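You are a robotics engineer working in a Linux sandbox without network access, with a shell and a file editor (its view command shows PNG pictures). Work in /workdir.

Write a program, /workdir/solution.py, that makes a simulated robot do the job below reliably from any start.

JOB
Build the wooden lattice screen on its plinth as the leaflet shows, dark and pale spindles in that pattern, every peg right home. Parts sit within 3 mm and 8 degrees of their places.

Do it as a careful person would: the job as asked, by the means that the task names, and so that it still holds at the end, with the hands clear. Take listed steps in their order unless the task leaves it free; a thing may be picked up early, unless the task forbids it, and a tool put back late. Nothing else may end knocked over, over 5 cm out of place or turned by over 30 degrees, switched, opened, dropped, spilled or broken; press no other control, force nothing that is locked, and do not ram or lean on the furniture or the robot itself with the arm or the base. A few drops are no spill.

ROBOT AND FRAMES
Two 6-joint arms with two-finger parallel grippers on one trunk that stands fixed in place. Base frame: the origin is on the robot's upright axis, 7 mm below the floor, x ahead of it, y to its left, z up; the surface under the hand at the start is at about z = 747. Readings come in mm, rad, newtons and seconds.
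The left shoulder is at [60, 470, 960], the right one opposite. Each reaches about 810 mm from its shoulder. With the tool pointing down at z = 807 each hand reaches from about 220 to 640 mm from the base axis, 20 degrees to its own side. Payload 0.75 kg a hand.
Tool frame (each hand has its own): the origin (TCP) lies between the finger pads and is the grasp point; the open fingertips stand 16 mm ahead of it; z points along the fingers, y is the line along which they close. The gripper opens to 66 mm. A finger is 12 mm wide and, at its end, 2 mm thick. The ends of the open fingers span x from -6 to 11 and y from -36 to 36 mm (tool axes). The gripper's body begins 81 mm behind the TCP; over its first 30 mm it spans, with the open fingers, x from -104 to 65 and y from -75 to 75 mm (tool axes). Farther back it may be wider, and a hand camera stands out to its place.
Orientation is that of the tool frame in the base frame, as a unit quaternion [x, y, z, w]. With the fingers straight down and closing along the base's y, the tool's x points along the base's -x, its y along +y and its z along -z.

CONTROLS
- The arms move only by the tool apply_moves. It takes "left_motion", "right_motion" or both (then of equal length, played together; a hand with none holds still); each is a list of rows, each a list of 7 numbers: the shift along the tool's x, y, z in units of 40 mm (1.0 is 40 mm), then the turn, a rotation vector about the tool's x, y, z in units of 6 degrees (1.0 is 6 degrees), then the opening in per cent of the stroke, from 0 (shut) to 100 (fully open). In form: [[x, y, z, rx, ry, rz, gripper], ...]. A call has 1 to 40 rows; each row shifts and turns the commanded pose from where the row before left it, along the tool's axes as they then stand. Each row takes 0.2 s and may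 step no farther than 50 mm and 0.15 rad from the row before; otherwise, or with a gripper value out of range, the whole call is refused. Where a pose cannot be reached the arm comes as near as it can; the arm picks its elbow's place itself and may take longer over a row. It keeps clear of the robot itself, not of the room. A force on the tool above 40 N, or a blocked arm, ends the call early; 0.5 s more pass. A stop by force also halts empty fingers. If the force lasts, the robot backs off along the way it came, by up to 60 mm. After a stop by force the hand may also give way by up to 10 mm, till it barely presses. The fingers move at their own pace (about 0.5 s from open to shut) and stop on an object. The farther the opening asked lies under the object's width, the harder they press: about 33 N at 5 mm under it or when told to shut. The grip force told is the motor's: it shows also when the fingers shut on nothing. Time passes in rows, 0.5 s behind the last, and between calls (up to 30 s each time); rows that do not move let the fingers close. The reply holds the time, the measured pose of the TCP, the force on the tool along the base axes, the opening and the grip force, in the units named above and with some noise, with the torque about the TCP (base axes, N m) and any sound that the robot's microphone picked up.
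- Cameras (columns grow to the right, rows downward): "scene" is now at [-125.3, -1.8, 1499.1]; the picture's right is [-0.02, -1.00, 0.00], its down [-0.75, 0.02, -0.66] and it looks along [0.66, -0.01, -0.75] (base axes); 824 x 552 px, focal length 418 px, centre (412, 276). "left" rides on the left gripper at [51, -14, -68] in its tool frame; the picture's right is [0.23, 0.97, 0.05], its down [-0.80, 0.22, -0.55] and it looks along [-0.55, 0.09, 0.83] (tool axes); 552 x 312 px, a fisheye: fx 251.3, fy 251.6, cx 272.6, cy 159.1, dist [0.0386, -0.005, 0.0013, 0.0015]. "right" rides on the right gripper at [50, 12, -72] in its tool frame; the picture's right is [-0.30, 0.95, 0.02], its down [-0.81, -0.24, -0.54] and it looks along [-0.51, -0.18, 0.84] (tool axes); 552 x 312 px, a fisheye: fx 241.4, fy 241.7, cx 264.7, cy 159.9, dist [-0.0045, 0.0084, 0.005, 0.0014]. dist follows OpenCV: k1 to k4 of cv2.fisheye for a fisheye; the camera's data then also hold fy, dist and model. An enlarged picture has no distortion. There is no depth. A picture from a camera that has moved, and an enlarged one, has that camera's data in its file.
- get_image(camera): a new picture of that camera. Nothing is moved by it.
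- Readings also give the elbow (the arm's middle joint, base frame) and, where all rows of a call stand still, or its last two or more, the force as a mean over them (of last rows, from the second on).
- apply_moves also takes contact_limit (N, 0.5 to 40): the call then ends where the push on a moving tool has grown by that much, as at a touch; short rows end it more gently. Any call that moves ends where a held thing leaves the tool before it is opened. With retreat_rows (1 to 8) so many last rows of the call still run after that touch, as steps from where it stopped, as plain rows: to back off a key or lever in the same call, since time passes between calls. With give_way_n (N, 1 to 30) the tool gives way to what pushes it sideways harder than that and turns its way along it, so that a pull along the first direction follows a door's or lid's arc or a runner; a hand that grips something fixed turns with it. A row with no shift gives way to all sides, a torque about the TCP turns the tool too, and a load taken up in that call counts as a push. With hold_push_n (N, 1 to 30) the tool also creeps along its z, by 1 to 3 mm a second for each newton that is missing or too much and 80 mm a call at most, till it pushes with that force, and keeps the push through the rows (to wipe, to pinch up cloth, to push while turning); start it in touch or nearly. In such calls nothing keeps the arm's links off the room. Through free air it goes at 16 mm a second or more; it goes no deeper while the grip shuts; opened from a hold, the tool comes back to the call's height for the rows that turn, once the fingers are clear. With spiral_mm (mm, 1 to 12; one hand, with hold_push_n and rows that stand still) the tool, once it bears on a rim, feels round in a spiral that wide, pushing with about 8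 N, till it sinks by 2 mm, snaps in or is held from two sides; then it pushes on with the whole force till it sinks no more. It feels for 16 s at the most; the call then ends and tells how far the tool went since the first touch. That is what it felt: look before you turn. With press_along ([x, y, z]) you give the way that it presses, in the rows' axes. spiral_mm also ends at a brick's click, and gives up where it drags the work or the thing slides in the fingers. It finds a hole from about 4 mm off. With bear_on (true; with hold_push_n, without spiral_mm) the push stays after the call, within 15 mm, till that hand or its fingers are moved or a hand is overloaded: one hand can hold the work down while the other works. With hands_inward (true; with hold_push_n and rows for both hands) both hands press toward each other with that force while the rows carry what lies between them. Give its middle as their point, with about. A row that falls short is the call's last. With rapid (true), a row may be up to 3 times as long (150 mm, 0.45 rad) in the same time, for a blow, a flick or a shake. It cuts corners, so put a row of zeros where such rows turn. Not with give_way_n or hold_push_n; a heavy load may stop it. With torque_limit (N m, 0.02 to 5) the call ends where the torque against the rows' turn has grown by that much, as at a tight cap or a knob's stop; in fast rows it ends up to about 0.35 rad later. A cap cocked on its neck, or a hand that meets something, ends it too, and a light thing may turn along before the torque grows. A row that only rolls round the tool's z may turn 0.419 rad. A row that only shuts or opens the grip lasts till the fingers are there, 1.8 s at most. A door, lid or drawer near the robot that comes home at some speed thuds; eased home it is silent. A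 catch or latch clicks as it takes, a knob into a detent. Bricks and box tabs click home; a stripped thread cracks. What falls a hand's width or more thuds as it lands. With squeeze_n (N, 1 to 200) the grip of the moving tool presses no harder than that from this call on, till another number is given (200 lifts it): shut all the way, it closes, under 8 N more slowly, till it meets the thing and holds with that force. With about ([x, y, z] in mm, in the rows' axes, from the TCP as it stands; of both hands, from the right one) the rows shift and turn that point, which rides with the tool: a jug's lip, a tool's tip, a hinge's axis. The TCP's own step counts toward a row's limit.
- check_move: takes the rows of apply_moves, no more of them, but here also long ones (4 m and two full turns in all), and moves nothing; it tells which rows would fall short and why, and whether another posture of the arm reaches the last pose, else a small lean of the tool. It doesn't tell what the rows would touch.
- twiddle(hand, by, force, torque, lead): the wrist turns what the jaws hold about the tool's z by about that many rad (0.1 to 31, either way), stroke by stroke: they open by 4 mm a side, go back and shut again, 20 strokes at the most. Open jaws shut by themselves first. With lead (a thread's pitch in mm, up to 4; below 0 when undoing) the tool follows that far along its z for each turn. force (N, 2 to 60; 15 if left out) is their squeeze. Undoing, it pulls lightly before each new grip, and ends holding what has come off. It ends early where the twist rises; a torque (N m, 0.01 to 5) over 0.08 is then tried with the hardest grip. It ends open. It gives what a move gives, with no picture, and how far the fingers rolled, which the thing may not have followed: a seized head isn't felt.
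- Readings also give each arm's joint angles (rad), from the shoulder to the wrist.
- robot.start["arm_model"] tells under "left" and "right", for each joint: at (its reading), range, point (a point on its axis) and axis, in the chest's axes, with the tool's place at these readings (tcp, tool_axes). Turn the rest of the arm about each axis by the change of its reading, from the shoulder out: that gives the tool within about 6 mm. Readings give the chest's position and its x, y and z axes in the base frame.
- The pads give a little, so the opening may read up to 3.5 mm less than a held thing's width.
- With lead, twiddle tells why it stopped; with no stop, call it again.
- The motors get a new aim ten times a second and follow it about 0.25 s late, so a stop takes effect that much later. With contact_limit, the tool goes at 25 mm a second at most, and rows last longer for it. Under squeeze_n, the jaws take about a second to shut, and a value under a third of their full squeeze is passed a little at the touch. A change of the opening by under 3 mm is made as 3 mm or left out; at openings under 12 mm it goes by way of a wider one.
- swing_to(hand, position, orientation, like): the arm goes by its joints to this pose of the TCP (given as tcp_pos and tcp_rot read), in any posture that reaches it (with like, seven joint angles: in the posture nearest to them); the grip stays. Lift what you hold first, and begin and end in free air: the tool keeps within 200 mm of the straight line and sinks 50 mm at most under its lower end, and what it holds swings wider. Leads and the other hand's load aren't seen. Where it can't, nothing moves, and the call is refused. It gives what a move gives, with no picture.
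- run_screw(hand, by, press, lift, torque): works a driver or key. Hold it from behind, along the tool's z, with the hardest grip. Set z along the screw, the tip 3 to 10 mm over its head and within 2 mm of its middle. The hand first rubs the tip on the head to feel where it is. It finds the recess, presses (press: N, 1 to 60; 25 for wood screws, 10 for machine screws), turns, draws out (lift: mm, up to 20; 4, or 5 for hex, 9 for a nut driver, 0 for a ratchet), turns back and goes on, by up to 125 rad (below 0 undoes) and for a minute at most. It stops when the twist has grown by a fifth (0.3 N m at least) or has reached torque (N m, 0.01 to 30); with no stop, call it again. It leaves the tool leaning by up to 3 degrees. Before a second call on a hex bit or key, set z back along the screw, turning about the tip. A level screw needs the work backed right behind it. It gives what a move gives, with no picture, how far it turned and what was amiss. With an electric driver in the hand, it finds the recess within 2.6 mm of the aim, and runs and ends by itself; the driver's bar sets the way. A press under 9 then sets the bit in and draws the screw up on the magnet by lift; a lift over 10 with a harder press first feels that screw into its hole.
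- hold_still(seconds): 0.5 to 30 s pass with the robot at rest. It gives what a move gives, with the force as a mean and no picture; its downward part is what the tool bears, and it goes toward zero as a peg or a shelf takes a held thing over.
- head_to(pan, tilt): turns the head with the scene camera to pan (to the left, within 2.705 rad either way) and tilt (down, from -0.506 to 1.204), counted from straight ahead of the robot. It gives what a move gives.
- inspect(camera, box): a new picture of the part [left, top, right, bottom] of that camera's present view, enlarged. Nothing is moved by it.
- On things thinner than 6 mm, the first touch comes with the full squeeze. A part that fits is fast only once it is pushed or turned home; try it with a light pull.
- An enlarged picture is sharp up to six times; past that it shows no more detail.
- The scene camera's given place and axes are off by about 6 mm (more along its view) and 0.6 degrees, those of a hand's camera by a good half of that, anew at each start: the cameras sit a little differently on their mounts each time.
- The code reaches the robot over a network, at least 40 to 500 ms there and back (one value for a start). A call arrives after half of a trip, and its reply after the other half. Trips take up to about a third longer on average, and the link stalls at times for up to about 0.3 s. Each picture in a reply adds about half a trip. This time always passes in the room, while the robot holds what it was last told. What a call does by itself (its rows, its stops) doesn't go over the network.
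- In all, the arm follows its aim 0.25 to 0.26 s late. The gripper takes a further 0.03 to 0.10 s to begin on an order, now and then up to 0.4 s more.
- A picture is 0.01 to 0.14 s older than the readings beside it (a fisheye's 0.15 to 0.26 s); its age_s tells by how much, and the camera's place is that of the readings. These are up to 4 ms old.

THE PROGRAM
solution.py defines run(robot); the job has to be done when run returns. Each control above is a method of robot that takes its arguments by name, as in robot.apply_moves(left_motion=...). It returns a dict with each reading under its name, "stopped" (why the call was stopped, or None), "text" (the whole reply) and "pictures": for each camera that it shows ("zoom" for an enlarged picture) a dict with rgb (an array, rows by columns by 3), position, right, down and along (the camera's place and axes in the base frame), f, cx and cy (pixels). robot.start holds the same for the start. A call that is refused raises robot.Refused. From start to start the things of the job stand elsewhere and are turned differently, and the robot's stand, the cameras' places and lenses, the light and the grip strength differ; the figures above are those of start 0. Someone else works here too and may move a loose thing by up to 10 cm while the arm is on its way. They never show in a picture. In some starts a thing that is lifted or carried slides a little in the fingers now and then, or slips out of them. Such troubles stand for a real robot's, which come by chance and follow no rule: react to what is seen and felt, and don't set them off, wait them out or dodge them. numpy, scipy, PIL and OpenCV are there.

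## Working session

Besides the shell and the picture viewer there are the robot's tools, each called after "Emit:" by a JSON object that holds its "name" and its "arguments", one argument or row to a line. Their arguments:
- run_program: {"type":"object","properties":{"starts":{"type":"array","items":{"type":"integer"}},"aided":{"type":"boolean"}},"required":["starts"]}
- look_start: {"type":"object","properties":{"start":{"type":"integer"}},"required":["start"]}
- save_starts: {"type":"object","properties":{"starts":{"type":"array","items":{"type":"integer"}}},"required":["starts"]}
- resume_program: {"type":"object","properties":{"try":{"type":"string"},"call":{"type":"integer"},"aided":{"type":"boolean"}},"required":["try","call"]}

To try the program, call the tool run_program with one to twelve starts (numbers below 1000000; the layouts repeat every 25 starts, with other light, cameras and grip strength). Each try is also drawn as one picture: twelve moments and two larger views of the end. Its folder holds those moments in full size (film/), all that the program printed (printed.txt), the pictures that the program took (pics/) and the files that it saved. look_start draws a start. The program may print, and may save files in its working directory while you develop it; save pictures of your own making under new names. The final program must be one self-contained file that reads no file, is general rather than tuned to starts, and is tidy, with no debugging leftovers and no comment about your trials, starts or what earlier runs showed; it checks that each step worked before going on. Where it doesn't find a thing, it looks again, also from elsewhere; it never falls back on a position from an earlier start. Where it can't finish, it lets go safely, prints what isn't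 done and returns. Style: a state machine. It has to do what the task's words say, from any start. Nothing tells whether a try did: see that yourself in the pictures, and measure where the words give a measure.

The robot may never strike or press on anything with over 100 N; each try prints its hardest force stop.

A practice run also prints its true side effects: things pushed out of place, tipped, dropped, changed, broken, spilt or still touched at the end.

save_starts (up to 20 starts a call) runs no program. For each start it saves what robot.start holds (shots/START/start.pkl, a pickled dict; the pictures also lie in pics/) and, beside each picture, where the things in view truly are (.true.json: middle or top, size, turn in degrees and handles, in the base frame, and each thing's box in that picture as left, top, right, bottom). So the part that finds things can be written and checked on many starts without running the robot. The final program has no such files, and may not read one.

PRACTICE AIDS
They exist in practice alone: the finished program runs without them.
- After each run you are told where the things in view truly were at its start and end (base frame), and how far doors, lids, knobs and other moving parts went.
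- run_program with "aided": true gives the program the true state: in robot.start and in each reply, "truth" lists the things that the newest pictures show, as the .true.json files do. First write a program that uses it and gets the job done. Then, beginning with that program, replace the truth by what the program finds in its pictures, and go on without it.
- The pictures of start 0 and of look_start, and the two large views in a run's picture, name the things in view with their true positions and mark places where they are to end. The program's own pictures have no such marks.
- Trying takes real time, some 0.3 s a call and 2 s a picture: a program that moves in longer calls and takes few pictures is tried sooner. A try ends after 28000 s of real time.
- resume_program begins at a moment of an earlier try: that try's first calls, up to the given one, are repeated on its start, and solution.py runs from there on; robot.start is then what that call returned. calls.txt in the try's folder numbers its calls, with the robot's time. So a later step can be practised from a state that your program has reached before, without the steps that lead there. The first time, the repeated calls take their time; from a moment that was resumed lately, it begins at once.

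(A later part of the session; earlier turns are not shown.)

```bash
    obstacles, chosen = Obstacles([t for t in things if t.kind != "fixture" and t is not part]), []
    for spot, (k, rest) in itertools.product(spots, enumerate(rests)):
        place = Place(part.kind, shape, spot @ rest, part.tone)
        if len(chosen) < count and all(k != j or norm(place.middle - other.middle) > 70 for j, other in chosen):
            skin = place.skin[::7]
            if ((np.abs(local(mat.pose, skin)[:, :2]) < mat.HALF - 45).all() and skin[:, 0].min() > 250
                    and obstacles.clearance(np.c_[skin, 0 * skin[:, 0]]) > 30):
                chosen.append((k, place))
    return places + [place for _, place in chosen]


def route(''')
sub('src/40_shapes.py','CHAMFER = 1.05\n','CHAMFER = 1.05\nSTILE_HOLE = np.array([100.0, 27.0, 17.0])\n')
EOF
cat > src/75_bench.py <<'EOF'
# ---------------------------------------------------------------- the bench

KIT = {"rack": 2, "rail": 1, "crest": 1, "bar": 2, "stile": 2, "spindle": 12}
RACK_SIDE = np.array([-70.0, 320.0, 20.0])
EYES = np.array([(-200, 50, 330), (0, 160, 325), (120, 0, 325), (-100, -150, 320)], float)
CALIBRATION_POSES = [((-60, 80, 120), 10, 0, 50), ((-170, 60, 100), 5, 0, -40), ((-60, 30, 110), 25, 0, 140),
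                     ((-160, 20, 150), 30, 30, 20), ((-130, 80, 110), -15, -40, -40)]


class Bench:
    """What is known of the things on the table, and the ways to look at them and move among them."""

    def __init__(self, robot):
        self.robot = robot
        self.arms = [Arm(robot, "left"), Arm(robot, "right")]
        self.head = Head(robot, self.arms)
        self.mat, self.shapes, self.plinth = None, make_shapes(0.96), None
        self.fixtures, self.loose, self.built = [], [], []

    @property
    def things(self):
        return self.fixtures + self.loose + self.built

    # moving

    def travel(self, arm, goal, load=np.zeros((0, 3))):
        """Swings an arm to a posture, clear of the things; load holds points of what it carries, in the tool frame."""
        balls = np.vstack([gripper_balls(round(arm.opening)), np.c_[load, np.ones(len(load))]])
        for _ in range(3):
            for q in route(arm, goal, Obstacles(self.things), balls):
                arm.swing(q)
                if arm.stopped:
                    break
            if not arm.stopped or (len(load) and arm.opening < 5):
                return
        raise Setback("the arm is stopped on its way")

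    def park(self, arm):
        if np.abs(arm.joints - arm.rest).max() > 0.1:
            self.travel(arm, arm.rest)

    # looking

    def mosaic(self, pose):
        return [self.head.look(carry(pose, [u, v, 0]), 135) for v in (300, 0, -300) for u in (-165, 80)]

    def views_round(self, arm, point):
        """Hand views of a point from high up on four sides."""
        views = []
        if arm.opening < STROKE - 4:
            arm.set_grip(STROKE)
        for eye in point + EYES * [1, -arm.sign, 1]:
            back = 10 * unit((arm.shoulder + [200, 0, 0] - eye) * [1, 1, 0])
            for q in next(filter(None, (arm.vantages(eye + k * back, point) for k in range(40))), [])[:1]:
                self.travel(arm, q)
                views.append(arm.look())
        self.park(arm)
        return views

    def rack_side(self, arm):
        return carry(self.mat.pose, RACK_SIDE * [1, -arm.sign, 1])

    def lay_out(self, z, mosaic):
        """Maps the mat at a height. The table, the robot's deck and all that lies off the mat become obstacles."""
        for view in (self.head.whole, *mosaic):
            view.pose = self.head.true_camera(view.read_pose)
        pose = find_mat(self.head.whole, z)
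        if pose is None:
            raise Setback("the mat is not in sight")
        self.mat = Mat(pose, mosaic)
        self.fixtures = [slab(pose, (0, 0, -55), (900, 1200, 50)), slab(frame(), (-20, 0, 740), (200, 600, 95)),
                         slab(pose, (0, -700, 0), (400, 200, 60)), slab(pose, (0, 700, 0), (400, 200, 60))]

    def calibrate(self):
        """Measures the errors of the cameras and the joints against the mat. Returns hand views of the racks."""
        for arm in self.arms:
            arm.swing(arm.leaning(np.r_[arm.pose[:2, 3], 1110], 10))
            arm.swing(arm.rest)
        pose = find_mat(self.head.overview(), 750.0)
        if pose is None:
            raise Setback("the mat is not in sight")
        mosaic = self.mosaic(pose)
        self.lay_out(750.0, mosaic)
        self.loose = [slab(pose, (0, 0, 0), (400, 600, 220))]
        views = [view for arm in self.arms for view in self.views_round(arm, self.rack_side(arm))]
        self.adjust(mosaic, views, (45, 6, 3), 30)
        stiles = find_standing_stiles(self.shapes["stile"], self.mat, mosaic + views, [])
        self.loose = [slab(pose, (0, 0, 0), (400, 600, 50)), slab(pose, (300, 0, 0), (170, 250, 260)), *stiles]
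        low_views = []
        for arm in self.arms:
            for place, *angles in CALIBRATION_POSES:
                q = arm.leaning(carry(self.mat.pose, np.array(place) * [1, -arm.sign, 1]), *angles)
                if Obstacles(self.things).clearance(arm_balls(arm, q, gripper_balls(STROKE))) > 15:
                    self.travel(arm, q)
                    low_views.append(arm.look())
            self.park(arm)
        self.adjust(mosaic, views + low_views, (25, 4), 12)
        self.adjust(mosaic, views + low_views, (6, 3), 4)
        for view in views:
            self.register(view)
        self.loose = []
        return views

    def adjust(self, mosaic, views, searches, doubt):
        """One round of calibration on hand views whose poses are in doubt by so many mm."""
        matches = [(view, self.mat.locate(view, searches, doubt)) for view in views]
        sightings = [(view, *match) for view, match in matches if match is not None]
        log("located", len(sightings), "of", len(views))
        if any(sum(view.owner is arm for view, *_ in sightings) < 2 for arm in self.arms):
            raise Setback("a hand's camera does not make out the mat")
        self.lay_out(calibrate(self.head, self.arms, self.mat, sightings), mosaic)
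        for view in views:
            view.pose = view.owner.true_camera(view.read_pose)
        log("z", self.mat.z, *[np.degrees(arm.offsets) for arm in self.arms])

    def register(self, view):
        """Corrects the pose of a hand view by the felt that it shows."""
        self.mat.locate(view, (5, 3), 1.5)
        return view

    def find_plinth(self, mosaic, views):
        """Finds the plinth, and by its size that of the kit. Its x is to point to the robot's right."""
        shape = self.shapes["plinth"]
        for found in find_lying("plinth", shape, Silhouettes(self.mat, mosaic), mosaic, []):
            fit = Fit(shape, found.pose, (1, 1, 1, 0, 0, 0.3, 0.03), mosaic + views)
            self.shapes = make_shapes(shape.scale * fit.growth)
            self.plinth = Thing("plinth", self.shapes["plinth"], fit.pose @ HALF_TURNS[int(fit.pose[1, 0] > 0)])
            self.built = [self.plinth]
            log("plinth", fit.quality, self.plinth.shape.scale, self.plinth.pose[:3, 3], self.mat.z)
            return
        raise Setback("the plinth is not in sight")

    def missing(self, kind):
        return max(KIT[kind] - sum(thing.kind == kind for thing in self.things), 0)

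    def find_loose(self, mosaic, close_views):
        """Forgets the loose things that are no longer where they were, and looks for those that are missing."""
        views, silhouettes = mosaic + close_views, Silhouettes(self.mat, mosaic)
        for thing in list(self.loose):
            self.loose.remove(thing)
            fit = Fit(thing.shape, thing.pose, (1, 1, 1, 1, 1, 0.5), views, solids_of(self.loose + self.built))
            log("  again", thing.kind, thing.tone, round(fit.quality, 2), round(fit.share, 2))
            if fit.quality > SURE[thing.kind] - 0.1 or fit.share < 0.3:
                self.loose.append(thing)
        for kind in (*KIT, "lying stile"):
            shape, known = self.shapes[kind.split()[-1]], self.loose + self.built
            if kind == "spindle":
                finds = find_spindles(shape, self.mat, views, known)
            elif kind == "stile":
                finds = find_standing_stiles(shape, self.mat, views, known)
            else:
                finds = find_lying(kind.split()[-1], shape, silhouettes, mosaic, known)
            self.loose += itertools.islice(finds, self.missing(kind.split()[-1]))
        log("missing", {kind: self.missing(kind) for kind in KIT if self.missing(kind)})

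    def gauge(self, arm, place, part, doubt):
        """Measures a part by a hand against its place, and notes where the base of that place now is."""
        seat = self.built[:1] + self.built[1:][-9:] if place.base is self.plinth else [place.base]
        scene = self.head.look(place.middle, max(norm(np.ptp(place.shape.skin, axis=0)) / 2 + 25, 75))
        gauging = Gauging(scene, arm.look(), seat, frame(position=place.middle), part, doubt)
        if gauging.seat_quality < 0.3:
            raise Setback("the work is not as it was")
        for thing in [place] + (self.built if place.base is self.plinth else seat):
            thing.pose = gauging.shift @ thing.pose
        return gauging
EOF
cat > src/80_builder.py <<'EOF'
# ---------------------------------------------------------------- the job

ENTRY = {"spindle": 9.0, "bar": 9.0, "stile": 12.0, "rail": 28.0, "crest": 10.0}


def steps_of(pattern):
    """The leaflet's steps, part by part: kind, tone, and place on the plinth at scale 1."""
    steps = []
    for row, tones in enumerate(pattern):
        if row:
            steps.append(("bar", None, frame(position=(0, 0, 4 + 60 * row))))
        steps += [("spindle", tones[k], frame(position=(COLUMNS[k], 0, 44 + 60 * row))) for k in (0, 3, 1, 2)]
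    steps += [("stile", None, frame(about_z(np.pi * (x > 0)), (x, 0, 24))) for x in POSTS]
    return steps + [("rail", None, frame(position=(0, 0, 184))), ("crest", None, frame(position=(0, 0, 202)))]


def nearest_twin(thing, pose):
    """Of the poses that look the same as a thing's, the one nearest to a pose."""
    if thing.kind == "spindle":
        axis = thing.pose[:3, 2] * np.sign(thing.pose[:3, 2] @ pose[:3, 2])
        across = np.cross(pose[:3, 2], axis)
        return frame(turn(unit(across) * np.arcsin(min(norm(across), 1))) @ pose[:3, :3], thing.pose[:3, 3])
    return max((thing.pose @ twin for twin in TWINS[thing.kind]), key=lambda twin: (twin * pose)[:3, :3].sum())


class Builder:
    """The state machine. Each state returns the next one, and a setback leads to recover."""

    def __init__(self, robot):
        self.bench = Bench(robot)
        self.steps, self.views = None, None
        self.job, self.arm, self.grip, self.error = None, None, None, np.eye(4)
        self.setbacks, self.searches, self.tries, self.trouble_spots = 0, 0, 0, []

    def run(self):
        state = self.calibrate
        while state is not None:
            checkpoint(self, state)  # DEV
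            try:
                state = state()
            except Setback as setback:
                print(f"In state {state.__name__}: {setback}.")
                log("SETBACK", state.__name__, setback)
                self.setbacks += 1
                state = self.recover if self.setbacks < 8 else self.give_up

    # getting ready

    def calibrate(self):
        self.views = self.bench.calibrate()
        return self.read_leaflet

    def read_leaflet(self):
        bench = self.bench
        for radius in (260, 300, 235, 350):
            view = bench.head.look(carry(bench.mat.pose, [300, 0, 0]), radius)
            corners = card_corners(view)
            pattern = None if corners is None else read_pattern(view, corners)
            if pattern is not None:
                self.steps = steps_of(pattern)
                bench.fixtures.append(card_in_room(view, corners, bench.mat.z))
                return self.survey
        raise Setback("the leaflet cannot be read")

    def survey(self):
        mosaic = self.bench.mosaic(self.bench.mat.pose)
        self.bench.find_plinth(mosaic, self.views)
        self.bench.find_loose(mosaic, self.views)
        self.views = None
        return self.choose

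    # fetching a part

    def choose(self):
        """Plans how a part gets to the next place: at once, or by way of a place where the hold is changed."""
        bench = self.bench
        if len(bench.built) > len(self.steps):
            return self.finish
        kind, tone, pose = self.steps[len(bench.built) - 1]
        shape = bench.shapes[kind]
        place = Place(kind, shape, bench.plinth.pose @ frame(pose[:3, :3], shape.scale * pose[:3, 3]), tone, bench.plinth)
        parts = [thing for thing in bench.loose if (thing.kind, thing.tone) == (kind, tone)]
        parts = [part for part in parts if all(norm(part.middle - spot) > 12 for spot in self.trouble_spots)] or parts
        if not parts:
            return self.search
        self.job = Transfer(bench.arms, parts, place, bench.things, 16.0)
        cost = self.job.cost
        for stop in open_places(parts[0], bench.mat, bench.arms, bench.things, 10) if cost > 4.5 else []:
            others = [thing for thing in bench.things if [thing] != parts]
            onward = Transfer(bench.arms, [stop], place, others, cost - 2.5)
            first = onward.take and Transfer(bench.arms, parts, stop, bench.things, cost - 2 - onward.cost)
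            if first and first.take:
                self.job, cost = first, 2 + first.cost + onward.cost
        if self.job.take is None:
            return self.search
        self.arm, self.tries = self.job.take.arm, 0
        log("JOB", len(bench.built), kind, tone, self.arm.side, "cost %.1f %.1f" % (self.job.cost, cost), self.job.take.hold.name, "from", self.job.take.thing.middle, "to", self.job.give.thing.middle, "" if self.job.give.thing is place else "VIA", self.job.take.joints, self.job.give.joints)
        return self.approach

    def approach(self):
        """Brings the open hand over the part, and checks that the part is still there."""
        bench, arm, take = self.bench, self.arm, self.job.take
        for other in bench.arms:
            if other is not arm:
                bench.park(other)
        bench.travel(arm, take.hover)
        arm.set_grip(take.opening)
        part, others = take.thing, [thing for thing in bench.loose + bench.built if thing is not take.thing]
        size = norm(np.ptp(part.shape.skin, axis=0))
        views = [arm.look(), bench.head.look(part.middle, size / 2 + 25)]
        reckoned = views[0].pose
        self.error = bench.register(views[0]).pose @ inverse(reckoned)
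        fit = Fit(part.shape, part.pose, (1.5, 1.5, 1, *[150 / size] * 3), views, solids_of(others), frame(position=part.middle))
        log("  refit", [(len(s.weights), round(float(s.weights.mean()), 2)) for s in fit.sights], deg6(step_between(part.pose, fit.pose)), "err", carry(self.error, part.middle) - part.middle)
        note_sights(fit.sights)  # DEV
        if fit.quality < 0.42:
            bench.loose.remove(part)
            raise Setback(f"the {part.kind} is no longer where it was")
        part.pose = fit.pose
        return self.grasp

    def grasp(self):
        arm, take = self.arm, self.job.take
        tool = inverse(self.error) @ take.thing.pose @ take.relative
        slack = (1.2, 1.2, 1.2, 0.02, 0.02, 0.02)
        arm.glide(shifted(tool, 0.55 * take.way_out))
        arm.settle(shifted(tool, 0.5 * take.way_out), PINCH, (1.5, 1.5, 5, 0.03, 0.03, 0.03))
        arm.glide(tool, 8)
        miss = arm.settle(tool, PINCH, slack, 3)
        log("  at part", deg6(miss))
        if norm(miss[:3]) > 5:
            raise Setback(f"the fingers do not get round the {take.thing.kind}")
        self.grip = inverse(self.error @ arm.pose) @ take.thing.pose
        self.grip[1, 3] = inverse(take.relative)[1, 3]
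        self.grip = inverse(take.relative)
        self.bench.loose.remove(take.thing)
        arm.set_grip(0)
        log("  shut", arm.opening, take.hold.width)
        self.check_grip()
        arm.glide(shifted(arm.pose, 42 * UP), 10)
        self.check_grip()
        return self.carry

    def check_grip(self):
        if not -6 < self.arm.opening - self.job.take.hold.width < 3:
            raise Setback(f"the {self.job.take.thing.kind} does not sit in the fingers")

    @property
    def held(self):
        """The part in the fingers, in the arm's reckoning."""
        part = self.job.take.thing
        return Thing(part.kind, part.shape, self.arm.pose @ self.grip, part.tone)

    def doubt(self, size):
        """How the part may have moved in the fingers."""
        turns = (2, 6, 2) if self.held.kind == "spindle" else (1.2, 2, 1)
        return Doubt(self.arm.pose @ PINCH, size * np.array([2, 0.7, 2, *turns]))

    def carry(self):
        """Brings the part over its place."""
        give, place = self.job.give, self.job.give.thing
        over = self.arm.reach(shifted(give.tool, self.offset(ENTRY[place.kind] + 16, 20)), give.joints)
        if over is None:
            raise Setback("the place is out of reach")
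        self.bench.travel(self.arm, over, carry(self.grip, place.shape.skin[::5]))
        self.check_grip()
        return self.set_down if place.base is None else self.align

    # fitting it

    def offset(self, height, outward=0.0):
        """From the place to a point over it. A stile comes from outside, for the bars' tongues to enter its groove."""
        place = self.job.give.thing
        return height * UP - outward * place.pose[:3, 0] * (place.kind == "stile" and place.base is self.bench.plinth)

    def gauge(self, size):
        """Measures the held part against its place. Returns how far its ends are from theirs, in the base's axes."""
        self.check_grip()
        place = self.job.give.thing
        gauging = self.bench.gauge(self.arm, place, self.held, self.doubt(size))
        if gauging.quality < 0.4:
            gauging = self.bench.gauge(self.arm, place, self.held, self.doubt(3))
        if gauging.quality < 0.35:
            raise Setback(f"the {place.kind} in the fingers cannot be made out")
        self.error, self.grip = gauging.error, inverse(self.arm.pose) @ gauging.pose
        return misfit(place, self.error @ gauging.pose)

    def bring(self, offset, step=6.0, precision=None):
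        """Moves the held part to an offset from its place, and trims it there to within so many mm."""
        arm, place = self.arm, self.job.give.thing
        pose = inverse(self.error) @ shifted(nearest_twin(place, self.held.pose), offset)
        tool = pose @ inverse(self.grip)
        arm.glide(tool, step)
        if precision is not None:
            ends = carry(pose, ends_of(place.shape))
            point = ends[ends[:, 2].argmin()] if place.kind in ("spindle", "stile") else ends.mean(0)
            turns = {"spindle": (0.05, 0.05, 0.2), "stile": (0.012, 0.012, 0.05)}.get(place.kind, (0.02, 0.02, 0.008))
            miss = arm.settle(tool, frame(position=local(tool, point)), precision * np.array([1, 1, 2.5, *turns]), 7)
            log("  trimmed", deg6(miss))
        log("  brought", offset, "now", misfit(place, self.error @ self.held.pose).ravel())

    def align(self):
        """Lines the part up just over its holes."""
        entry = ENTRY[self.job.give.thing.kind] * self.held.shape.scale
        self.gauge(1)
        self.bring(self.offset(entry + 7, 11))
        self.gauge(0.4)
        return self.insert

    def insert(self):
        """Lowers the part home. If it sticks, it is lifted and lined up anew."""
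        place = self.job.give.thing
        entry = ENTRY[place.kind] * place.shape.scale
        self.bring(self.offset(entry + 3.5, 9), precision=0.55)
        if place.kind == "stile":
            self.bring(self.offset(entry + 3), 3, 0.7)
        self.bring(self.offset(0), 3)
        misses = self.gauge(0.6)
        log("  inserted", misses.ravel())
        if misses[:, 2].max() < 4 and norm(misses[:, :2]).min() < 2.5 and norm(misses[:, :2]).max() < 6:
            return self.release
        self.tries += 1
        self.arm.glide(shifted(self.arm.pose, (entry + 12 - misses[:, 2].min()) * UP), 5)
        if self.tries > 4:
            raise Setback(f"the {place.kind} does not go home")
        return self.align

    def set_down(self):
        """Sets the part on the mat."""
        view = self.arm.look()
        reckoned, doubt = view.pose, self.doubt(1)
        self.error = self.bench.register(view).pose @ inverse(reckoned)
        scene = self.bench.head.look(self.held.middle, norm(np.ptp(self.held.shape.skin, axis=0)) / 2 + 25)
        fit = Fit(self.held.shape, self.error @ self.held.pose, doubt.spread, [view, scene], about=doubt.about)
        log("  held", fit.quality, deg6(step_between(self.held.pose, fit.pose)))
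        note_sights(fit.sights)  # DEV
        if fit.quality > 0.35:
            self.grip = inverse(self.error @ self.arm.pose) @ fit.pose
        self.bring(5 * UP, precision=1.0)
        self.bring(-1 * UP, 2)
        return self.release

    def release(self):
        arm, give = self.arm, self.job.give
        self.left = self.held
        arm.set_grip(give.opening)
        self.grip = None
        arm.glide(shifted(arm.pose, give.way_out), 10)
        return self.check

    def check(self):
        """Sees that the part sits in its place, now that the hand is off it."""
        bench, place = self.bench, self.job.give.thing
        size = norm(np.ptp(place.shape.skin, axis=0))
        views = [self.arm.look(), bench.head.look(place.middle, size / 2 + 25)]
        views[0].pose = self.error @ views[0].pose
        fit = Fit(place.shape, place.pose, (1, 1, 1.5, *[120 / size] * 3), views, solids_of(bench.built + bench.loose, -0.2), frame(position=place.middle))
        misses = misfit(place, fit.pose)
        log("  check", [(len(s.weights), round(float(s.weights.mean()), 2)) for s in fit.sights], misses.ravel())
        note_sights(fit.sights)  # DEV
        if fit.quality < 0.35 or (place.base is bench.plinth and norm(misses).max() > 3.5):
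            raise Setback(f"the {place.kind} does not sit in its place")
        if place.base is bench.plinth:
            bench.built.append(place)
            self.setbacks = self.searches = 0
        else:
            bench.loose.append(Thing(place.kind, place.shape, fit.pose, place.tone))
        return self.choose

    # setbacks and ends

    def recover(self):
        return None

    def search(self):
        log("SEARCH")
        return None

    def finish(self):
        for arm in self.bench.arms:
            self.bench.park(arm)
        print("The lattice screen is built.")

    def give_up(self):
        return None


def ends_of(shape):
    """The two ends of a shape's longest axis."""
    low, high = shape.skin.min(0), shape.skin.max(0)
    return (low + high) / 2 + np.outer([-0.5, 0.5], (high - low) * (high - low == (high - low).max()))


def misfit(place, pose):
    """How far the two ends of a part at a pose are from where its place wants them."""
    return carry(pose, ends_of(place.shape)) - carry(nearest_twin(place, pose), ends_of(place.shape))


def run(robot):
    Builder(robot).run()
EOF
python3 - <<'EOF'
def sub(f,a,b,n=1):
    s=open(f).read(); assert a in s,(f,a); open(f,'w').write(s.replace(a,b,n))
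sub('/workdir/src/60_leaflet.py','''    """The corners of the card in the base frame: a rectangle whose lower edge rests at a height."""''','''    """The card as an obstacle: a rectangle whose lower edge rests at a height."""''')
sub('/workdir/src/60_leaflet.py','''    return view.eye + points * (z - view.eye[2]) / points[2:, 2].mean()
''','''    points = view.eye + points * (z - view.eye[2]) / points[2:, 2].mean()
    width, height = points[1] - points[0], points[0] - points[3]
    normal = unit(np.cross(width, height))
    pose = frame(np.c_[unit(width), np.cross(normal, unit(width)), normal], points.mean(0))
    return slab(pose, (0, 0, -10), (norm(width) / 2 + 10, norm(height) / 2 + 10, 20))
''')
sub('/workdir/src/50_fitting.py','''        spread = np.r_[spread, 0][:7] * np.array([1, 1, 1, *[np.pi / 180] * 3, 1])
        self.about, self.back = about, inverse(about)
''','''        self.about, self.back, self.spread = about, inverse(about), spread
        spread = np.r_[spread, 0][:7] * np.array([1, 1, 1, *[np.pi / 180] * 3, 1])
''')
f='/workdir/src/20_arm.py'
sub(f,'''    def settle(self, goal, point=(0, 0, 0), slack=(0.5, 0.5, 2.0, 0.015, 0.015, 0.015), tries=5):
        """Trims the pose of a point of the tool, with those joints whose jerk costs least. Returns the miss."""
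        tip = frame(position=point)
''','''    def settle(self, goal, tip, slack, tries=5):
        """Trims the pose of a tip that rides with the tool, with those joints whose jerk costs least. Returns the miss."""
''')
sub(f,'''            self.follow([self.joints + best])''','''            log("    trim", deg6(miss * slack), best * 1000)
            self.follow([self.joints + best])''')
sub(f,'self.bias += 0.6 * np.abs(way)','self.bias += BIAS_GAIN * np.abs(way)')
sub(f,'GRIPPER_BOXES =','BIAS_GAIN = np.array([0.4, 0.8, 0.8, 0.3, 0.3, 0.3])\nGRIPPER_BOXES =')
sub(f,'''        size = np.array(self.lens["rgb"].shape[1::-1])
''','''        self.read(self.robot.hold_still(seconds=0.5))
        size = np.array(self.lens["rgb"].shape[1::-1])
''')
sub(f,'''            if q is not None:
                return q
        raise''','''            if q is not None and q[2] > 0.8:
                return q
        raise''')
sub(f,'if q is not None and self.tool_at(q)[2, 2] < -0.6]','if q is not None and q[2] > 0.8 and self.tool_at(q)[2, 2] < -0.6]')
sub('/workdir/src/80_builder.py','''        self.grip = inverse(self.error @ arm.pose) @ take.thing.pose
        self.grip[1, 3] = inverse(take.relative)[1, 3]
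''','')
sub('/workdir/src/80_builder.py','''        self.left = self.held
''','')
f='/workdir/exp/dev.py'
s=open(f).read()
a=s.index('def overlay('); b=s.index('def deg6')
s=s[:a]+'''def overlay(view, items, g=0.75):
    im=(255*(view.rgb/255.)**g).astype(np.uint8).copy()
    for it in items:
        if isinstance(it, (Fit,Sight)):
            for s in getattr(it,'sights',[it]):
                if s.view is view:
                    for p,k in zip(s.pixels+s.slope@(s.end-s.x),s.weights): cv2.circle(im,tuple((p*8).astype(int)),8,((0,255,0) if isinstance(s.shape,Group) else (0,255,255)) if k>.4 else (255,0,0),-1,cv2.LINE_AA,3)
        else:
            shape,pose=it[:2]; P,_=shape.outline(local(pose,view.eye))
            for p in view.project(carry(pose,P)):
                if abs(p).max()<3000: cv2.circle(im,tuple((p*8).astype(int)),8,it[2] if len(it)>2 else (0,255,255),-1,cv2.LINE_AA,3)
    return im
def note_sights(sights):
    if not isinstance(REC,Recorder) or not sights: return
    views=list({id(s.view):s.view for s in sights}.values()); ims=[overlay(v,sights) for v in views]
    ims=[cv2.resize(i,(int(552*i.shape[1]/i.shape[0]),552),interpolation=cv2.INTER_AREA) for i in ims]
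    os.makedirs('fits',exist_ok=True); cv2.imwrite('fits/%04d.jpg'%REC.n,np.hstack(ims)[...,::-1],[cv2.IMWRITE_JPEG_QUALITY,88])
STOP_AT=[None]
def checkpoint(b,state):
    n=state.__name__
    if n in('choose','recover','align','finish','search','carry'):
        os.makedirs('st',exist_ok=True); save_state((b,n),'st/%d.pkl'%REC.n)
    if STOP_AT[0] and STOP_AT[0](b,n): raise SystemExit
def resume(robot,path):
    b,n=load_state(path); REC.n=int(os.path.basename(path)[:-4]); b.calibrate=getattr(b,n); first=b.calibrate
    def once():
        del b.calibrate; return first()
    once.__name__='resumed'; b.calibrate=once; b.run()
'''+s[b:]
s=s.replace("except Exception: log(","except SystemExit: pass\n        except Exception: log(")
open(f,'w').write(s)
EOF
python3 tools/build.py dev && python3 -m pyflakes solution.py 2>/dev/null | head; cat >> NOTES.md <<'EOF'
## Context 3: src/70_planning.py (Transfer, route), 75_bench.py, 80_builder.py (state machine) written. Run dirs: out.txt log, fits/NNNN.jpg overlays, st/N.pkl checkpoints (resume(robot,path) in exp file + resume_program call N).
EOF
```

```text
(no output)
```

Emit:
{"name": "run_program", "arguments": {
  "starts": [0,7,5],
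  "aided": true
}}

```text
start 0: the program ran to its end; ended at 585 s after 516 calls; force stops 0; side effects: none; picture: runs/017_start0/film.png
truly, at the start (base frame, mm): screen plinth middle [482.0, -7.0, 768.0], turned -71.0 degrees; grooved stile middle [370.0, 269.0, 857.0], turned -106.0 degrees; grooved stile middle [433.0, -358.0, 857.0], turned 70.0 degrees; dark spindle middle [384.0, -278.0, 784.0], turned 18.0 degrees; pale spindle middle [264.0, 327.0, 784.0], turned -90.0 degrees; pale spindle middle [399.0, 386.0, 784.0], turned -135.0 degrees; dark spindle middle [575.0, -252.0, 767.0], turned 9.0 degrees; turned bar middle [319.0, -167.0, 766.0], turned 95.0 degrees; pale spindle middle [440.0, -401.0, 784.0], turned -112.0 degrees; dark spindle middle [277.0, 270.0, 784.0], turned 31.0 degrees; dark spindle middle [478.0, -262.0, 784.0], turned -96.0 degrees; pale spindle middle [483.0, 256.0, 784.0], turned 171.0 degrees; turned bar middle [369.0, -30.0, 766.0], turned -79.0 degrees; dark spindle middle [552.0, -251.0, 784.0], turned -52.0 degrees; pale spindle middle [406.0, 247.0, 784.0], turned -174.0 degrees; pale spindle middle [601.0, -390.0, 784.0], turned 99.0 degrees
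truly, at the end (base frame, mm): screen plinth middle [490.0, -62.0, 768.0], turned -71.0 degrees; grooved stile middle [370.0, 269.0, 857.0], turned -106.0 degrees; grooved stile middle [433.0, -358.0, 857.0], turned 70.0 degrees; dark spindle middle [514.0, -132.0, 798.0], turned 72.0 degrees; pale spindle middle [264.0, 327.0, 784.0], turned -90.0 degrees; pale spindle middle [514.0, -132.0, 855.0], turned 174.0 degrees; dark spindle middle [575.0, -252.0, 767.0], turned 9.0 degrees; turned bar middle [490.0, -63.0, 827.0], turned 109.0 degrees; pale spindle middle [498.0, -86.0, 798.0], turned -159.0 degrees; dark spindle middle [498.0, -86.0, 855.0], turned -130.0 degrees; dark spindle middle [482.0, -39.0, 855.0], turned 32.0 degrees; pale spindle middle [466.0, 7.0, 855.0], turned -156.0 degrees; turned bar middle [490.0, -63.0, 883.0], turned -71.0 degrees; dark spindle middle [466.0, 7.0, 798.0], turned -78.0 degrees; pale spindle middle [406.0, 247.0, 784.0], turned -174.0 degrees; pale spindle middle [482.0, -39.0, 798.0], turned 92.0 degrees

start 7: the program ran to its end; ended at 507 s after 389 calls; force stops 0; side effects: none; picture: runs/017_start7/film.png
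truly, at the start (base frame, mm): screen plinth middle [485.0, -23.0, 752.0], turned -110.0 degrees; grooved stile middle [634.0, 293.0, 844.0], turned 26.0 degrees; grooved stile middle [561.0, -307.0, 844.0], turned 155.0 degrees; dark spindle middle [383.0, -252.0, 759.0], turned 161.0 degrees; pale spindle middle [324.0, 334.0, 768.0], turned 6.0 degrees; pale spindle middle [480.0, 401.0, 768.0], turned -68.0 degrees; dark spindle middle [421.0, -416.0, 768.0], turned 105.0 degrees; turned bar middle [328.0, -45.0, 750.0], turned -89.0 degrees; pale spindle middle [368.0, -415.0, 768.0], turned -148.0 degrees; dark spindle middle [434.0, 270.0, 776.0], turned 139.0 degrees; dark spindle middle [551.0, 268.0, 776.0], turned -72.0 degrees; pale spindle middle [425.0, -303.0, 776.0], turned -173.0 degrees; turned bar middle [382.0, 4.0, 750.0], turned 84.0 degrees; dark spindle middle [469.0, -320.0, 767.0], turned 33.0 degrees; pale spindle middle [492.0, 269.0, 776.0], turned 15.0 degrees; pale spindle middle [536.0, -420.0, 750.0], turned 175.0 degrees
truly, at the end (base frame, mm): screen plinth middle [485.0, -23.0, 752.0], turned -110.0 degrees; grooved stile middle [634.0, 293.0, 844.0], turned 25.0 degrees; grooved stile middle [561.0, -307.0, 844.0], turned 155.0 degrees; dark spindle middle [383.0, -252.0, 759.0], turned 161.0 degrees; pale spindle middle [511.0, 48.0, 841.0], turned 32.0 degrees; pale spindle middle [459.0, -95.0, 841.0], turned -116.0 degrees; dark spindle middle [459.0, -95.0, 783.0], turned 161.0 degrees; turned bar middle [328.0, -45.0, 750.0], turned -89.0 degrees; pale spindle middle [493.0, 1.0, 783.0], turned -104.0 degrees; dark spindle middle [494.0, 0.0, 841.0], turned 119.0 degrees; dark spindle middle [476.0, -48.0, 841.0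], turned -92.0 degrees; pale spindle middle [476.0, -47.0, 783.0], turned -103.0 degrees; turned bar middle [485.0, -24.0, 812.0], turned 70.0 degrees; dark spindle middle [469.0, -320.0, 767.0], turned 33.0 degrees; pale spindle middle [492.0, 270.0, 776.0], turned 15.0 degrees; pale spindle middle [536.0, -420.0, 750.0], turned 175.0 degrees

start 5: the program ran to its end; ended at 971 s after 890 calls; force stops 0; side effects: ls stile1 is still touched; ls stile0 does not stay where it was left; picture: runs/017_start5/film.png
truly, at the start (base frame, mm): screen plinth middle [491.0, 23.0, 769.0], turned -76.0 degrees; grooved stile middle [525.0, 384.0, 862.0], turned -78.0 degrees; grooved stile middle [420.0, -358.0, 862.0], turned -16.0 degrees; dark spindle middle [427.0, -251.0, 785.0], turned 80.0 degrees; pale spindle middle [341.0, 405.0, 767.0], turned -168.0 degrees; pale spindle middle [401.0, 413.0, 785.0], turned 29.0 degrees; dark spindle middle [539.0, -230.0, 767.0], turned -163.0 degrees; turned bar middle [314.0, 5.0, 767.0], turned 94.0 degrees; pale spindle middle [438.0, -409.0, 785.0], turned -1.0 degrees; dark spindle middle [287.0, 277.0, 767.0], turned 102.0 degrees; dark spindle middle [556.0, -331.0, 793.0], turned 101.0 degrees; pale spindle middle [520.0, 285.0, 785.0], turned 133.0 degrees; turned bar middle [364.0, -14.0, 767.0], turned 91.0 degrees; dark spindle middle [604.0, -187.0, 767.0], turned 30.0 degrees; pale spindle middle [380.0, 327.0, 790.0], turned 43.0 degrees; pale spindle middle [487.0, -290.0, 783.0], turned 26.0 degrees
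truly, at the end (base frame, mm): screen plinth middle [490.0, 23.0, 769.0], turned -76.0 degrees; grooved stile middle [463.0, 176.0, 869.0], turned -89.0 degrees; grooved stile middle [517.0, -86.0, 890.0], turned 102.0 degrees; dark spindle middle [484.0, 63.0, 862.0], turned -32.0 degrees; pale spindle middle [529.0, 169.0, 767.0], turned 60.0 degrees; pale spindle middle [483.0, 55.0, 802.0], turned -92.0 degrees; dark spindle middle [495.0, 13.0, 862.0], turned -2.0 degrees; turned bar middle [490.0, 39.0, 892.0], turned 102.0 degrees; pale spindle middle [495.0, 5.0, 802.0], turned -30.0 degrees; dark spindle middle [476.0, 114.0, 921.0], turned 4.0 degrees; dark spindle middle [507.0, -44.0, 802.0], turned 150.0 degrees; pale spindle middle [472.0, 113.0, 862.0], turned -3.0 degrees; turned bar middle [489.0, 38.0, 833.0], turned 103.0 degrees; dark spindle middle [611.0, -127.0, 767.0], turned 79.0 degrees; pale spindle middle [506.0, -37.0, 863.0], turned 60.0 degrees; pale spindle middle [606.0, -78.0, 767.0], turned 8.0 degrees
In state insert: the stile does not go home.
```

```bash
cd /workdir && for d in runs/017*; do echo == $d; tail -n 45 $d/out.txt | cut -c1-260; done
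```

```text
== runs/017_start0
[442 512s]   trimmed [-0.41 -0.47  0.14 -0.05 -0.04 -0.3 ]
[442 512s]   brought [ 0.    0.   11.99] now [ 0.41  0.47 11.85  0.45  0.42 11.85]
[443 514s]   brought [0. 0. 0.] now [-0.26 -0.36  0.77 -0.23 -0.    0.77]
[446 515s]   gauge [(784, 0.72), (316, 0.69), (67, 0.68), (106, 0.69)] shift [-0.14  0.02 -0.03] err [ 1.27  0.18 -0.32  0.11 -0.17  0.19] part [-0.64 -0.11  0.79  0.09 -0.48  0.08]
[446 515s]   inserted [-0.44 -0.23  0.41 -0.42 -0.33  0.41]
[451 520s]   check [(118, 0.65), (113, 0.73)] [-0.69 -0.02  0.83 -0.85 -0.22  0.83]
[451 520s] JOB 10 bar None left cost 3.7 3.7 ((np.float64(-26.0), 0, 11), 36, 0) from [370.17 -27.63 766.73] to [492.39 -58.99 882.92]  [ 0.9   0.7   1.65  0.91  0.34 -1.26] [ 0.8   0.8   1.01  0.36  0.78 -0.62]
[451 520s] route 2 2.0460797974289306
[457 527s]   refit [(170, 0.79), (186, 0.81)] [-0.03  0.04  0.    0.2  -0.39  0.1 ] err [-0.13  0.63  0.21]
[459 530s]   at part [-0.84  0.68 -0.76  0.1   0.14  0.28]
[460 532s]   shut 18.1 18.87143561017442
[461 533s] route 2 2.0
[466 537s]   gauge [(1307, 0.68), (247, 0.68), (127, 0.8), (115, 0.67)] shift [0.03 0.08 0.01] err [ 1.31  1.23  0.04  0.06 -0.09  0.09] part [ 1.35  0.14  1.06  0.24  0.06 -0.31]
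[467 539s]   brought [ 0.    0.   15.49] now [ 0.6  -1.16 15.49  1.79 -0.74 15.28]
[470 540s]   gauge [(1197, 0.69), (199, 0.65), (124, 0.81), (113, 0.66)] shift [-0.02  0.02 -0.  ] err [ 1.28  1.08  0.06  0.06 -0.2   0.12] part [ 0.27 -0.01 -0.16  0.06 -0.05  0.01]
[471 542s]     trim [-0.91 -0.08 -0.31  0.02  0.05 -0.11] [ 0.    0.    0.    3.24  3.21 -2.21]
[472 543s]     trim [ 1.71 -0.57  0.27 -0.25 -0.3   0.26] [ 0.    0.    0.   -2.46 -8.3   2.87]
[473 544s]     trim [-0.76  0.07  0.35  0.06  0.16 -0.03] [0.   0.   0.   2.38 2.97 0.  ]
[474 545s]   trimmed [ 0.1  -0.39  0.65 -0.1   0.    0.09]
[474 545s]   brought [ 0.    0.   11.99] now [-0.28  0.32 11.15  0.08  0.45 11.54]
[475 546s]   brought [0. 0. 0.] now [ 0.61 -0.33  2.57  1.03 -0.18  1.17]
[478 548s]   gauge [(971, 0.69), (178, 0.67), (122, 0.81), (112, 0.67)] shift [-0.01  0.   -0.01] err [ 1.02  0.81  0.4   0.07 -0.21  0.12] part [0.27 0.09 0.25 0.02 0.13 0.09]
[478 548s]   inserted [ 0.24 -0.56  2.2   0.97 -0.31  1.37]
[483 552s]   check [(167, 0.74), (221, 0.8)] [-0.6  -0.17  0.93 -0.54 -0.15  0.73]
[483 552s] JOB 11 spindle dark left cost 1.0 1.0 ((0, 0, 0), 33, 0) from [482.68 382.   789.23] to [467.72  10.44 911.23]  [-0.05  0.5   1.92  0.86  0.78 -2.01] [ 0.82  0.59  1.28  0.12  0.71 -0.22]
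[483 552s] route 2 2.0
[489 558s]   refit [(173, 0.73), (183, 0.79)] [ 0.03  0.03 -0.27 -0.34  0.37 -0.  ] err [-2.04  0.99 -1.23]
[490 560s]     trim [-1.75 -1.07 -2.48 -0.24  0.42  0.14] [0.   6.96 0.   3.22 5.7  0.  ]
[492 563s]   at part [-1.53 -0.24  0.    0.05  0.11  0.04]
[493 564s]   shut 18.1 19.626293034581394
[494 566s] route 2 2.0
[499 570s]   gauge [(984, 0.72), (555, 0.66), (182, 0.72)] shift [ 0.11 -0.12  0.01] err [ 0.72  0.69 -0.3   0.06 -0.18  0.01] part [ 0.41  0.    0.32  1.13  0.57 -0.74]
[500 572s]   brought [ 0.    0.   15.49] now [ 1.73  0.35 14.64  1.94  0.41 14.64]
[503 573s]   gauge [(971, 0.72), (556, 0.66), (185, 0.73)] shift [-0.08 -0.01  0.03] err [ 0.72  0.79 -0.41  0.07 -0.15  0.03] part [-0.01 -0.2   0.05 -0.05  0.25  0.03]
[504 574s]     trim [-0.6   0.35 -1.08 -0.01 -0.28  0.07] [ 0.    0.    0.    1.6   3.59 -7.04]
[505 575s]     trim [ 1.01 -1.17  0.82 -0.55 -0.5   0.44] [ 0.    0.    0.    0.   -7.61  6.5 ]
[506 576s]     trim [-0.38 -0.57  0.88 -0.21 -0.2  -0.04] [ 0.    0.    0.    4.81 -0.97 -6.36]
[507 577s]   trimmed [-0.41  0.14  0.52 -0.11 -0.04  0.44]
[507 577s]   brought [ 0.    0.   11.99] now [ 0.41 -0.14 11.47  0.45 -0.25 11.47]
[508 579s]   brought [0. 0. 0.] now [-0.42  0.7   0.97 -0.37  0.54  0.97]
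[511 580s]   gauge [(956, 0.72), (521, 0.65), (168, 0.73)] shift [ 0.    0.15 -0.02] err [ 0.5   0.39 -0.53  0.03 -0.21  0.01] part [ 0.13  0.4   0.01  0.02  0.2  -0.  ]
[511 580s]   inserted [-0.4   0.53  0.8  -0.28  0.26  0.79]
[516 585s]   check [(164, 0.63), (112, 0.67)] [-0.77  0.19  0.44 -1.68  0.37  0.43]
[516 585s] SEARCH
[516 585s] real 1261 s, cpu 87 s
== runs/017_start5
[845 930s]     trim [ 0.51 -2.44 -0.94 -0.01  0.26 -0.28] [-4.13  0.    0.   -3.    1.6   4.54]
[846 931s]     trim [ 1.87 -2.36  0.18 -0.03 -0.03 -0.2 ] [-5.12  0.    0.    0.    0.    0.  ]
[847 932s]     trim [ 1.87 -2.36  0.18 -0.03 -0.03 -0.2 ] [-5.12  0.    0.    0.    0.    0.  ]
[848 933s]     trim [ 1.75 -1.54  0.29  0.03 -0.07 -0.13] [-3.94  0.    0.    1.24  0.   -1.84]
[849 934s]     trim [ 1.97 -0.91  1.71  0.1  -0.12 -0.19] [-3.82  0.    0.    5.06  0.   -2.59]
[850 934s]   trimmed [ 0.5  -0.35  0.58 -0.13 -0.12  0.17]
[850 934s]   brought [ 2.02 -8.77 15.32] now [ 1.52 -8.42 14.74  1.93 -8.88 14.74]
[851 936s]     trim [-2.59  5.4  -0.82  0.02 -0.52  0.76] [11.58  0.    0.    0.   -3.97 -7.93]
[852 937s]     trim [-3.53  4.98 -0.19  0.16 -0.22  0.8 ] [10.63  0.    0.    0.    0.   -4.  ]
[853 938s]     trim [-4.67  4.39  0.12  0.11  0.23  0.76] [9.47 0.   0.   0.   3.74 2.98]
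[854 938s]     trim [-2.29  4.36 -0.18  0.16 -0.13  0.55] [ 8.74  0.    0.    2.2  -2.49 -2.74]
[855 939s]     trim [-2.4   3.54 -0.2   0.01  0.18  0.3 ] [ 7.5   0.    0.    1.78 -3.17  3.39]
[856 940s]     trim [-3.19  2.92  0.02  0.08  0.05  0.72] [ 6.46  0.    0.   -0.95  3.4   0.  ]
[857 941s]     trim [-2.41  2.32  0.64  0.13  0.11  0.66] [4.41 0.   0.   1.17 3.9  0.  ]
[858 942s]   trimmed [-2.12  1.51  0.42 -0.06  0.36  0.46]
[858 942s]   brought [ 0.    0.   14.82] now [ 2.12 -1.51 14.4   0.89 -1.72 14.4 ]
[859 944s]   brought [0. 0. 0.] now [ 2.26  2.72 11.58  2.29 -1.29 11.54]
[862 945s]   gauge [(1081, 0.49), (130, 0.73), (44, 0.81)] shift [1.47 5.45 0.02] err [-0.18 -1.38  0.19 -0.07  0.08  0.  ] part [ 0.1   0.43  0.78 -0.04  1.97 -0.03]
[862 945s]   inserted [ 1.13 -6.71 11.79 -0.29 -4.05 11.77]
[866 948s]   gauge [(1094, 0.45), (133, 0.74), (43, 0.78)] shift [-1.43  1.05 -0.48] err [ 0.09 -0.98  0.1  -0.03  0.01  0.01] part [-0.79  1.42  0.33  0.12  0.53 -0.16]
[867 950s]   brought [  2.39 -10.74  18.82] now [-3.06 -3.02 18.86 -4.02 -3.67 18.86]
[870 952s]   gauge [(1086, 0.37), (135, 0.75), (44, 0.78)] shift [-1.02  1.36 -0.62] err [-0.16 -0.72  0.06 -0.04  0.06  0.01] part [-0.1   0.08  0.21 -0.07 -0.12  0.08]
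[871 953s] TEXT heard: thud
[871 953s]     trim [ 4.41 -6.71  0.38  0.02  0.36 -0.77] [-14.7    0.     0.     0.     2.97   5.43]
[872 954s]     trim [ 4.68 -6.71  0.47  0.03  0.24 -0.88] [-14.81   0.     0.     0.     2.96   3.4 ]
[873 955s]     trim [ 5.6  -6.28  0.06 -0.01 -0.06 -0.91] [-14.07   0.     0.     0.     0.    -1.6 ]
[874 956s]     trim [ 5.21 -5.57 -0.16 -0.06 -0.11 -0.86] [-12.16   0.     0.     0.    -2.73   0.  ]
[875 956s]     trim [ 4.21 -3.22 -0.35  0.01 -0.26 -0.67] [-7.41  0.    0.    1.03 -4.27 -4.02]
[876 957s]     trim [ 1.74 -3.33  0.98  0.08  0.23 -0.36] [-7.86  0.    0.    1.29  4.79  2.87]
[877 958s]     trim [ 0.91 -1.06  0.34 -0.24 -0.01 -0.1 ] [ 0.   -3.5   0.   -5.49 -6.07  5.41]
[878 959s]   trimmed [ 0.88 -0.72  0.28 -0.04 -0.26  0.2 ]
[878 959s]   brought [ 1.86 -8.81 15.32] now [ 0.97 -8.09 15.04  1.88 -8.21 15.04]
[879 960s]     trim [-0.3   3.2   1.89 -0.03 -0.28  0.2 ] [ 6.42 -4.13  0.    1.57 -6.53  0.  ]
[880 961s]     trim [-0.87  2.85  1.98  0.09 -0.38  0.2 ] [ 4.27  0.    0.    4.51  1.81 -7.49]
[881 962s]     trim [-2.74  2.01  1.49 -0.09  0.3   0.4 ] [3.87 0.   0.   1.58 3.94 4.79]
[882 963s]     trim [-0.78  1.28  0.23 -0.34 -0.14  0.13] [ 3.42  0.    0.   -1.36 -2.98  0.  ]
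[883 964s]     trim [ 0.01  1.23  0.33 -0.21 -0.37  0.03] [ 2.63  0.    0.    0.   -2.4  -4.73]
[884 965s]     trim [ 0.2   1.14  0.33 -0.21 -0.37  0.03] [ 2.41  0.    0.    0.   -2.81 -4.91]
[885 966s]   trimmed [ 0.16  0.76  0.65 -0.15 -0.3   0.08]
[885 966s]   brought [ 0.    0.   14.82] now [-0.16 -0.76 14.17  0.88 -1.27 14.17]
[886 967s]   brought [0. 0. 0.] now [ 2.72  1.93 11.42  3.25  0.37 11.41]
[889 969s]   gauge [(1079, 0.39), (131, 0.74), (43, 0.79)] shift [ 3.63 -0.8  -0.2 ] err [-0.17 -0.88  0.01 -0.06  0.04 -0.  ] part [ 0.09 -0.16  0.02 -0.2   0.83  0.2 ]
[889 969s]   inserted [-0.79  0.84 11.3  -0.23  2.33 11.3 ]
[890 971s] SETBACK insert the stile does not go home
[890 971s] real 3029 s, cpu 99 s
== runs/017_start7
[315 412s] JOB 8 spindle dark left cost 1.1 1.1 ((0, 0, 0), 46, 0) from [433.87 270.64 776.45] to [495.29   2.49 841.33]  [ 0.73  0.46  2.29  1.11 -0.56 -0.49] [ 0.95  0.76  1.33 -0.92  0.54  1.29]
[315 412s] route 2 2.0
[321 420s]   refit [(176, 0.77), (11, 0.36)] [-0.65  4.66  0.66  0.38  0.08  0.  ] err [-0.  0.  0.]
[322 422s]     trim [-1.14  2.86 -3.79  0.53  0.21  0.04] [  0.    10.25   0.    11.78  -5.5  -10.55]
[324 425s]     trim [-0.51  1.64  0.18  0.29  0.    0.04] [  0.     0.     0.    13.04  -2.57 -13.79]
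[325 426s]     trim [ 0.2  -1.3   1.11 -0.55 -0.21 -0.32] [  0.     0.     0.   -14.16  -0.7   14.38]
[326 427s]   at part [-0.76  0.58  0.4  -0.17 -0.1  -0.03]
[327 428s]   shut 18.5 20.205579441374585
[328 430s] route 2 2.0
[329 430s] REFUSED swing_to it found no way there; nothing moved
[335 443s]   gauge [(573, 0.69), (499, 0.68), (176, 0.72)] shift [-0.25 -0.06  0.1 ] err [ 0.15 -0.17 -0.1  -0.24 -0.05  0.07] part [-0.83  0.62 -0.46  0.27 -0.3  -0.28]
[336 445s]   brought [ 0.    0.   15.74] now [ 1.27 -0.74 15.81  1.43 -0.57 15.81]
[339 447s]   gauge [(526, 0.69), (551, 0.67), (183, 0.72)] shift [ 0.08 -0.05 -0.06] err [ 0.28 -0.43  0.01 -0.21 -0.17  0.15] part [ 0.23  0.05  0.02  0.09 -0.05 -0.09]
[340 448s]   trimmed [-0.6   0.33 -0.42  0.39  0.16 -0.39]
[340 448s]   brought [ 0.    0.   12.24] now [ 0.6  -0.33 12.66  0.44  0.05 12.66]
[341 450s]   brought [0. 0. 0.] now [ 0.82 -1.43  2.34  0.69 -0.74  2.33]
[344 451s]   gauge [(490, 0.65), (526, 0.63), (157, 0.72)] shift [ 0.18 -0.11  0.05] err [ 0.14 -0.15 -0.1  -0.35 -0.3   0.11] part [-0.14  0.21 -0.09  0.    0.12 -0.01]
[344 451s]   inserted [ 0.61 -0.9   2.4   0.47 -0.11  2.39]
[349 456s]   check [(163, 0.65), (33, 0.64)] [ 0.19 -0.38 -0.18 -0.17 -0.38 -0.18]
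[349 456s] JOB 9 spindle dark left cost 1.3 1.3 ((0, 0, 0), 52, 0) from [550.57 269.95 776.54] to [478.23 -45.27 841.33]  [ 0.55  0.64  1.95  1.01 -0.52 -0.59] [ 1.05  0.85  1.2  -1.09  0.61  1.49]
[349 456s] route 2 4.0
[355 465s]   refit [(174, 0.8), (18, 0.91)] [-0.54  0.5  -0.02 -0.33 -0.05 -0.  ] err [ 0.3  -3.53 -1.42]
[357 469s]     trim [-0.58  2.82 -0.04  0.32 -0.16  0.2 ] [  0.     0.     0.    23.18  -5.76 -21.8 ]
[358 470s]   at part [-0.93  0.01 -0.54 -0.09 -0.06 -0.26]
[359 471s]   shut 18.5 20.205579441374585
[360 473s] route 3 6.0
[362 474s] REFUSED swing_to it found no way there; nothing moved
[368 488s]   gauge [(233, 0.7), (589, 0.62), (167, 0.77)] shift [ 0.09  0.23 -0.25] err [ 0.26  0.6   0.08 -0.27 -0.29  0.08] part [ 0.06  0.45  0.42  0.4   0.49 -0.51]
[369 490s]   brought [ 0.    0.   15.74] now [ 1.15 -0.16 15.28  1.44  0.15 15.28]
[372 491s]   gauge [(201, 0.71), (610, 0.61), (168, 0.75)] shift [ 0.05  0.02 -0.05] err [ 0.46  0.48  0.04 -0.34 -0.26  0.05] part [ 0.04  0.13 -0.04  0.02 -0.01 -0.03]
[373 492s]     trim [ 0.16  0.21  1.89  0.    0.01 -0.15] [ 0.   -3.28  0.    2.18  2.45 -2.68]
[374 493s]     trim [ 0.68  0.76 -0.9   0.21 -0.03 -0.05] [ 0.    0.    0.   -2.91  3.69  0.  ]
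[375 494s]     trim [-0.6  -0.34 -2.11 -0.06  0.28 -0.19] [ 0.    2.93  0.    2.39 -3.06  0.  ]
[376 495s]     trim [ 0.8   0.12  2.1   0.04 -0.05 -0.28] [ 0.    0.    0.   -9.28  0.    0.  ]
[377 496s]     trim [ 0.52 -0.01  1.88 -0.38  0.22  0.16] [ 0.    0.    0.   -7.07  0.    6.43]
[378 497s]     trim [-0.72  0.44  0.85 -0.07  0.54 -0.1 ] [ 0.   -3.08  0.   11.3   3.19 -4.45]
[379 498s]     trim [ 0.03 -1.14  0.72 -0.15  0.09 -0.63] [ 0.    0.    0.   -3.48 -5.06  1.92]
[380 499s]   trimmed [ 0.22  0.07  0.19 -0.02  0.22 -0.32]
[380 499s]   brought [ 0.    0.   12.24] now [-0.22 -0.07 12.05 -0.43 -0.09 12.05]
[381 501s]   brought [0. 0. 0.] now [ 0.1  -0.11  1.7  -0.12 -0.08  1.7 ]
[384 502s]   gauge [(241, 0.68), (601, 0.61), (151, 0.76)] shift [-0.28  0.04  0.24] err [ 0.29  0.13  0.21 -0.32 -0.16  0.07] part [ 0.33  0.02  0.02 -0.01  0.67  0.02]
[384 502s]   inserted [-0.3  -0.29  1.6   0.2  -0.52  1.6 ]
[389 507s]   check [(190, 0.75)] [-0.34 -0.51 -0.16  0.3  -0.63 -0.16]
[389 507s] SEARCH
[389 507s] real 1068 s, cpu 74 s
```

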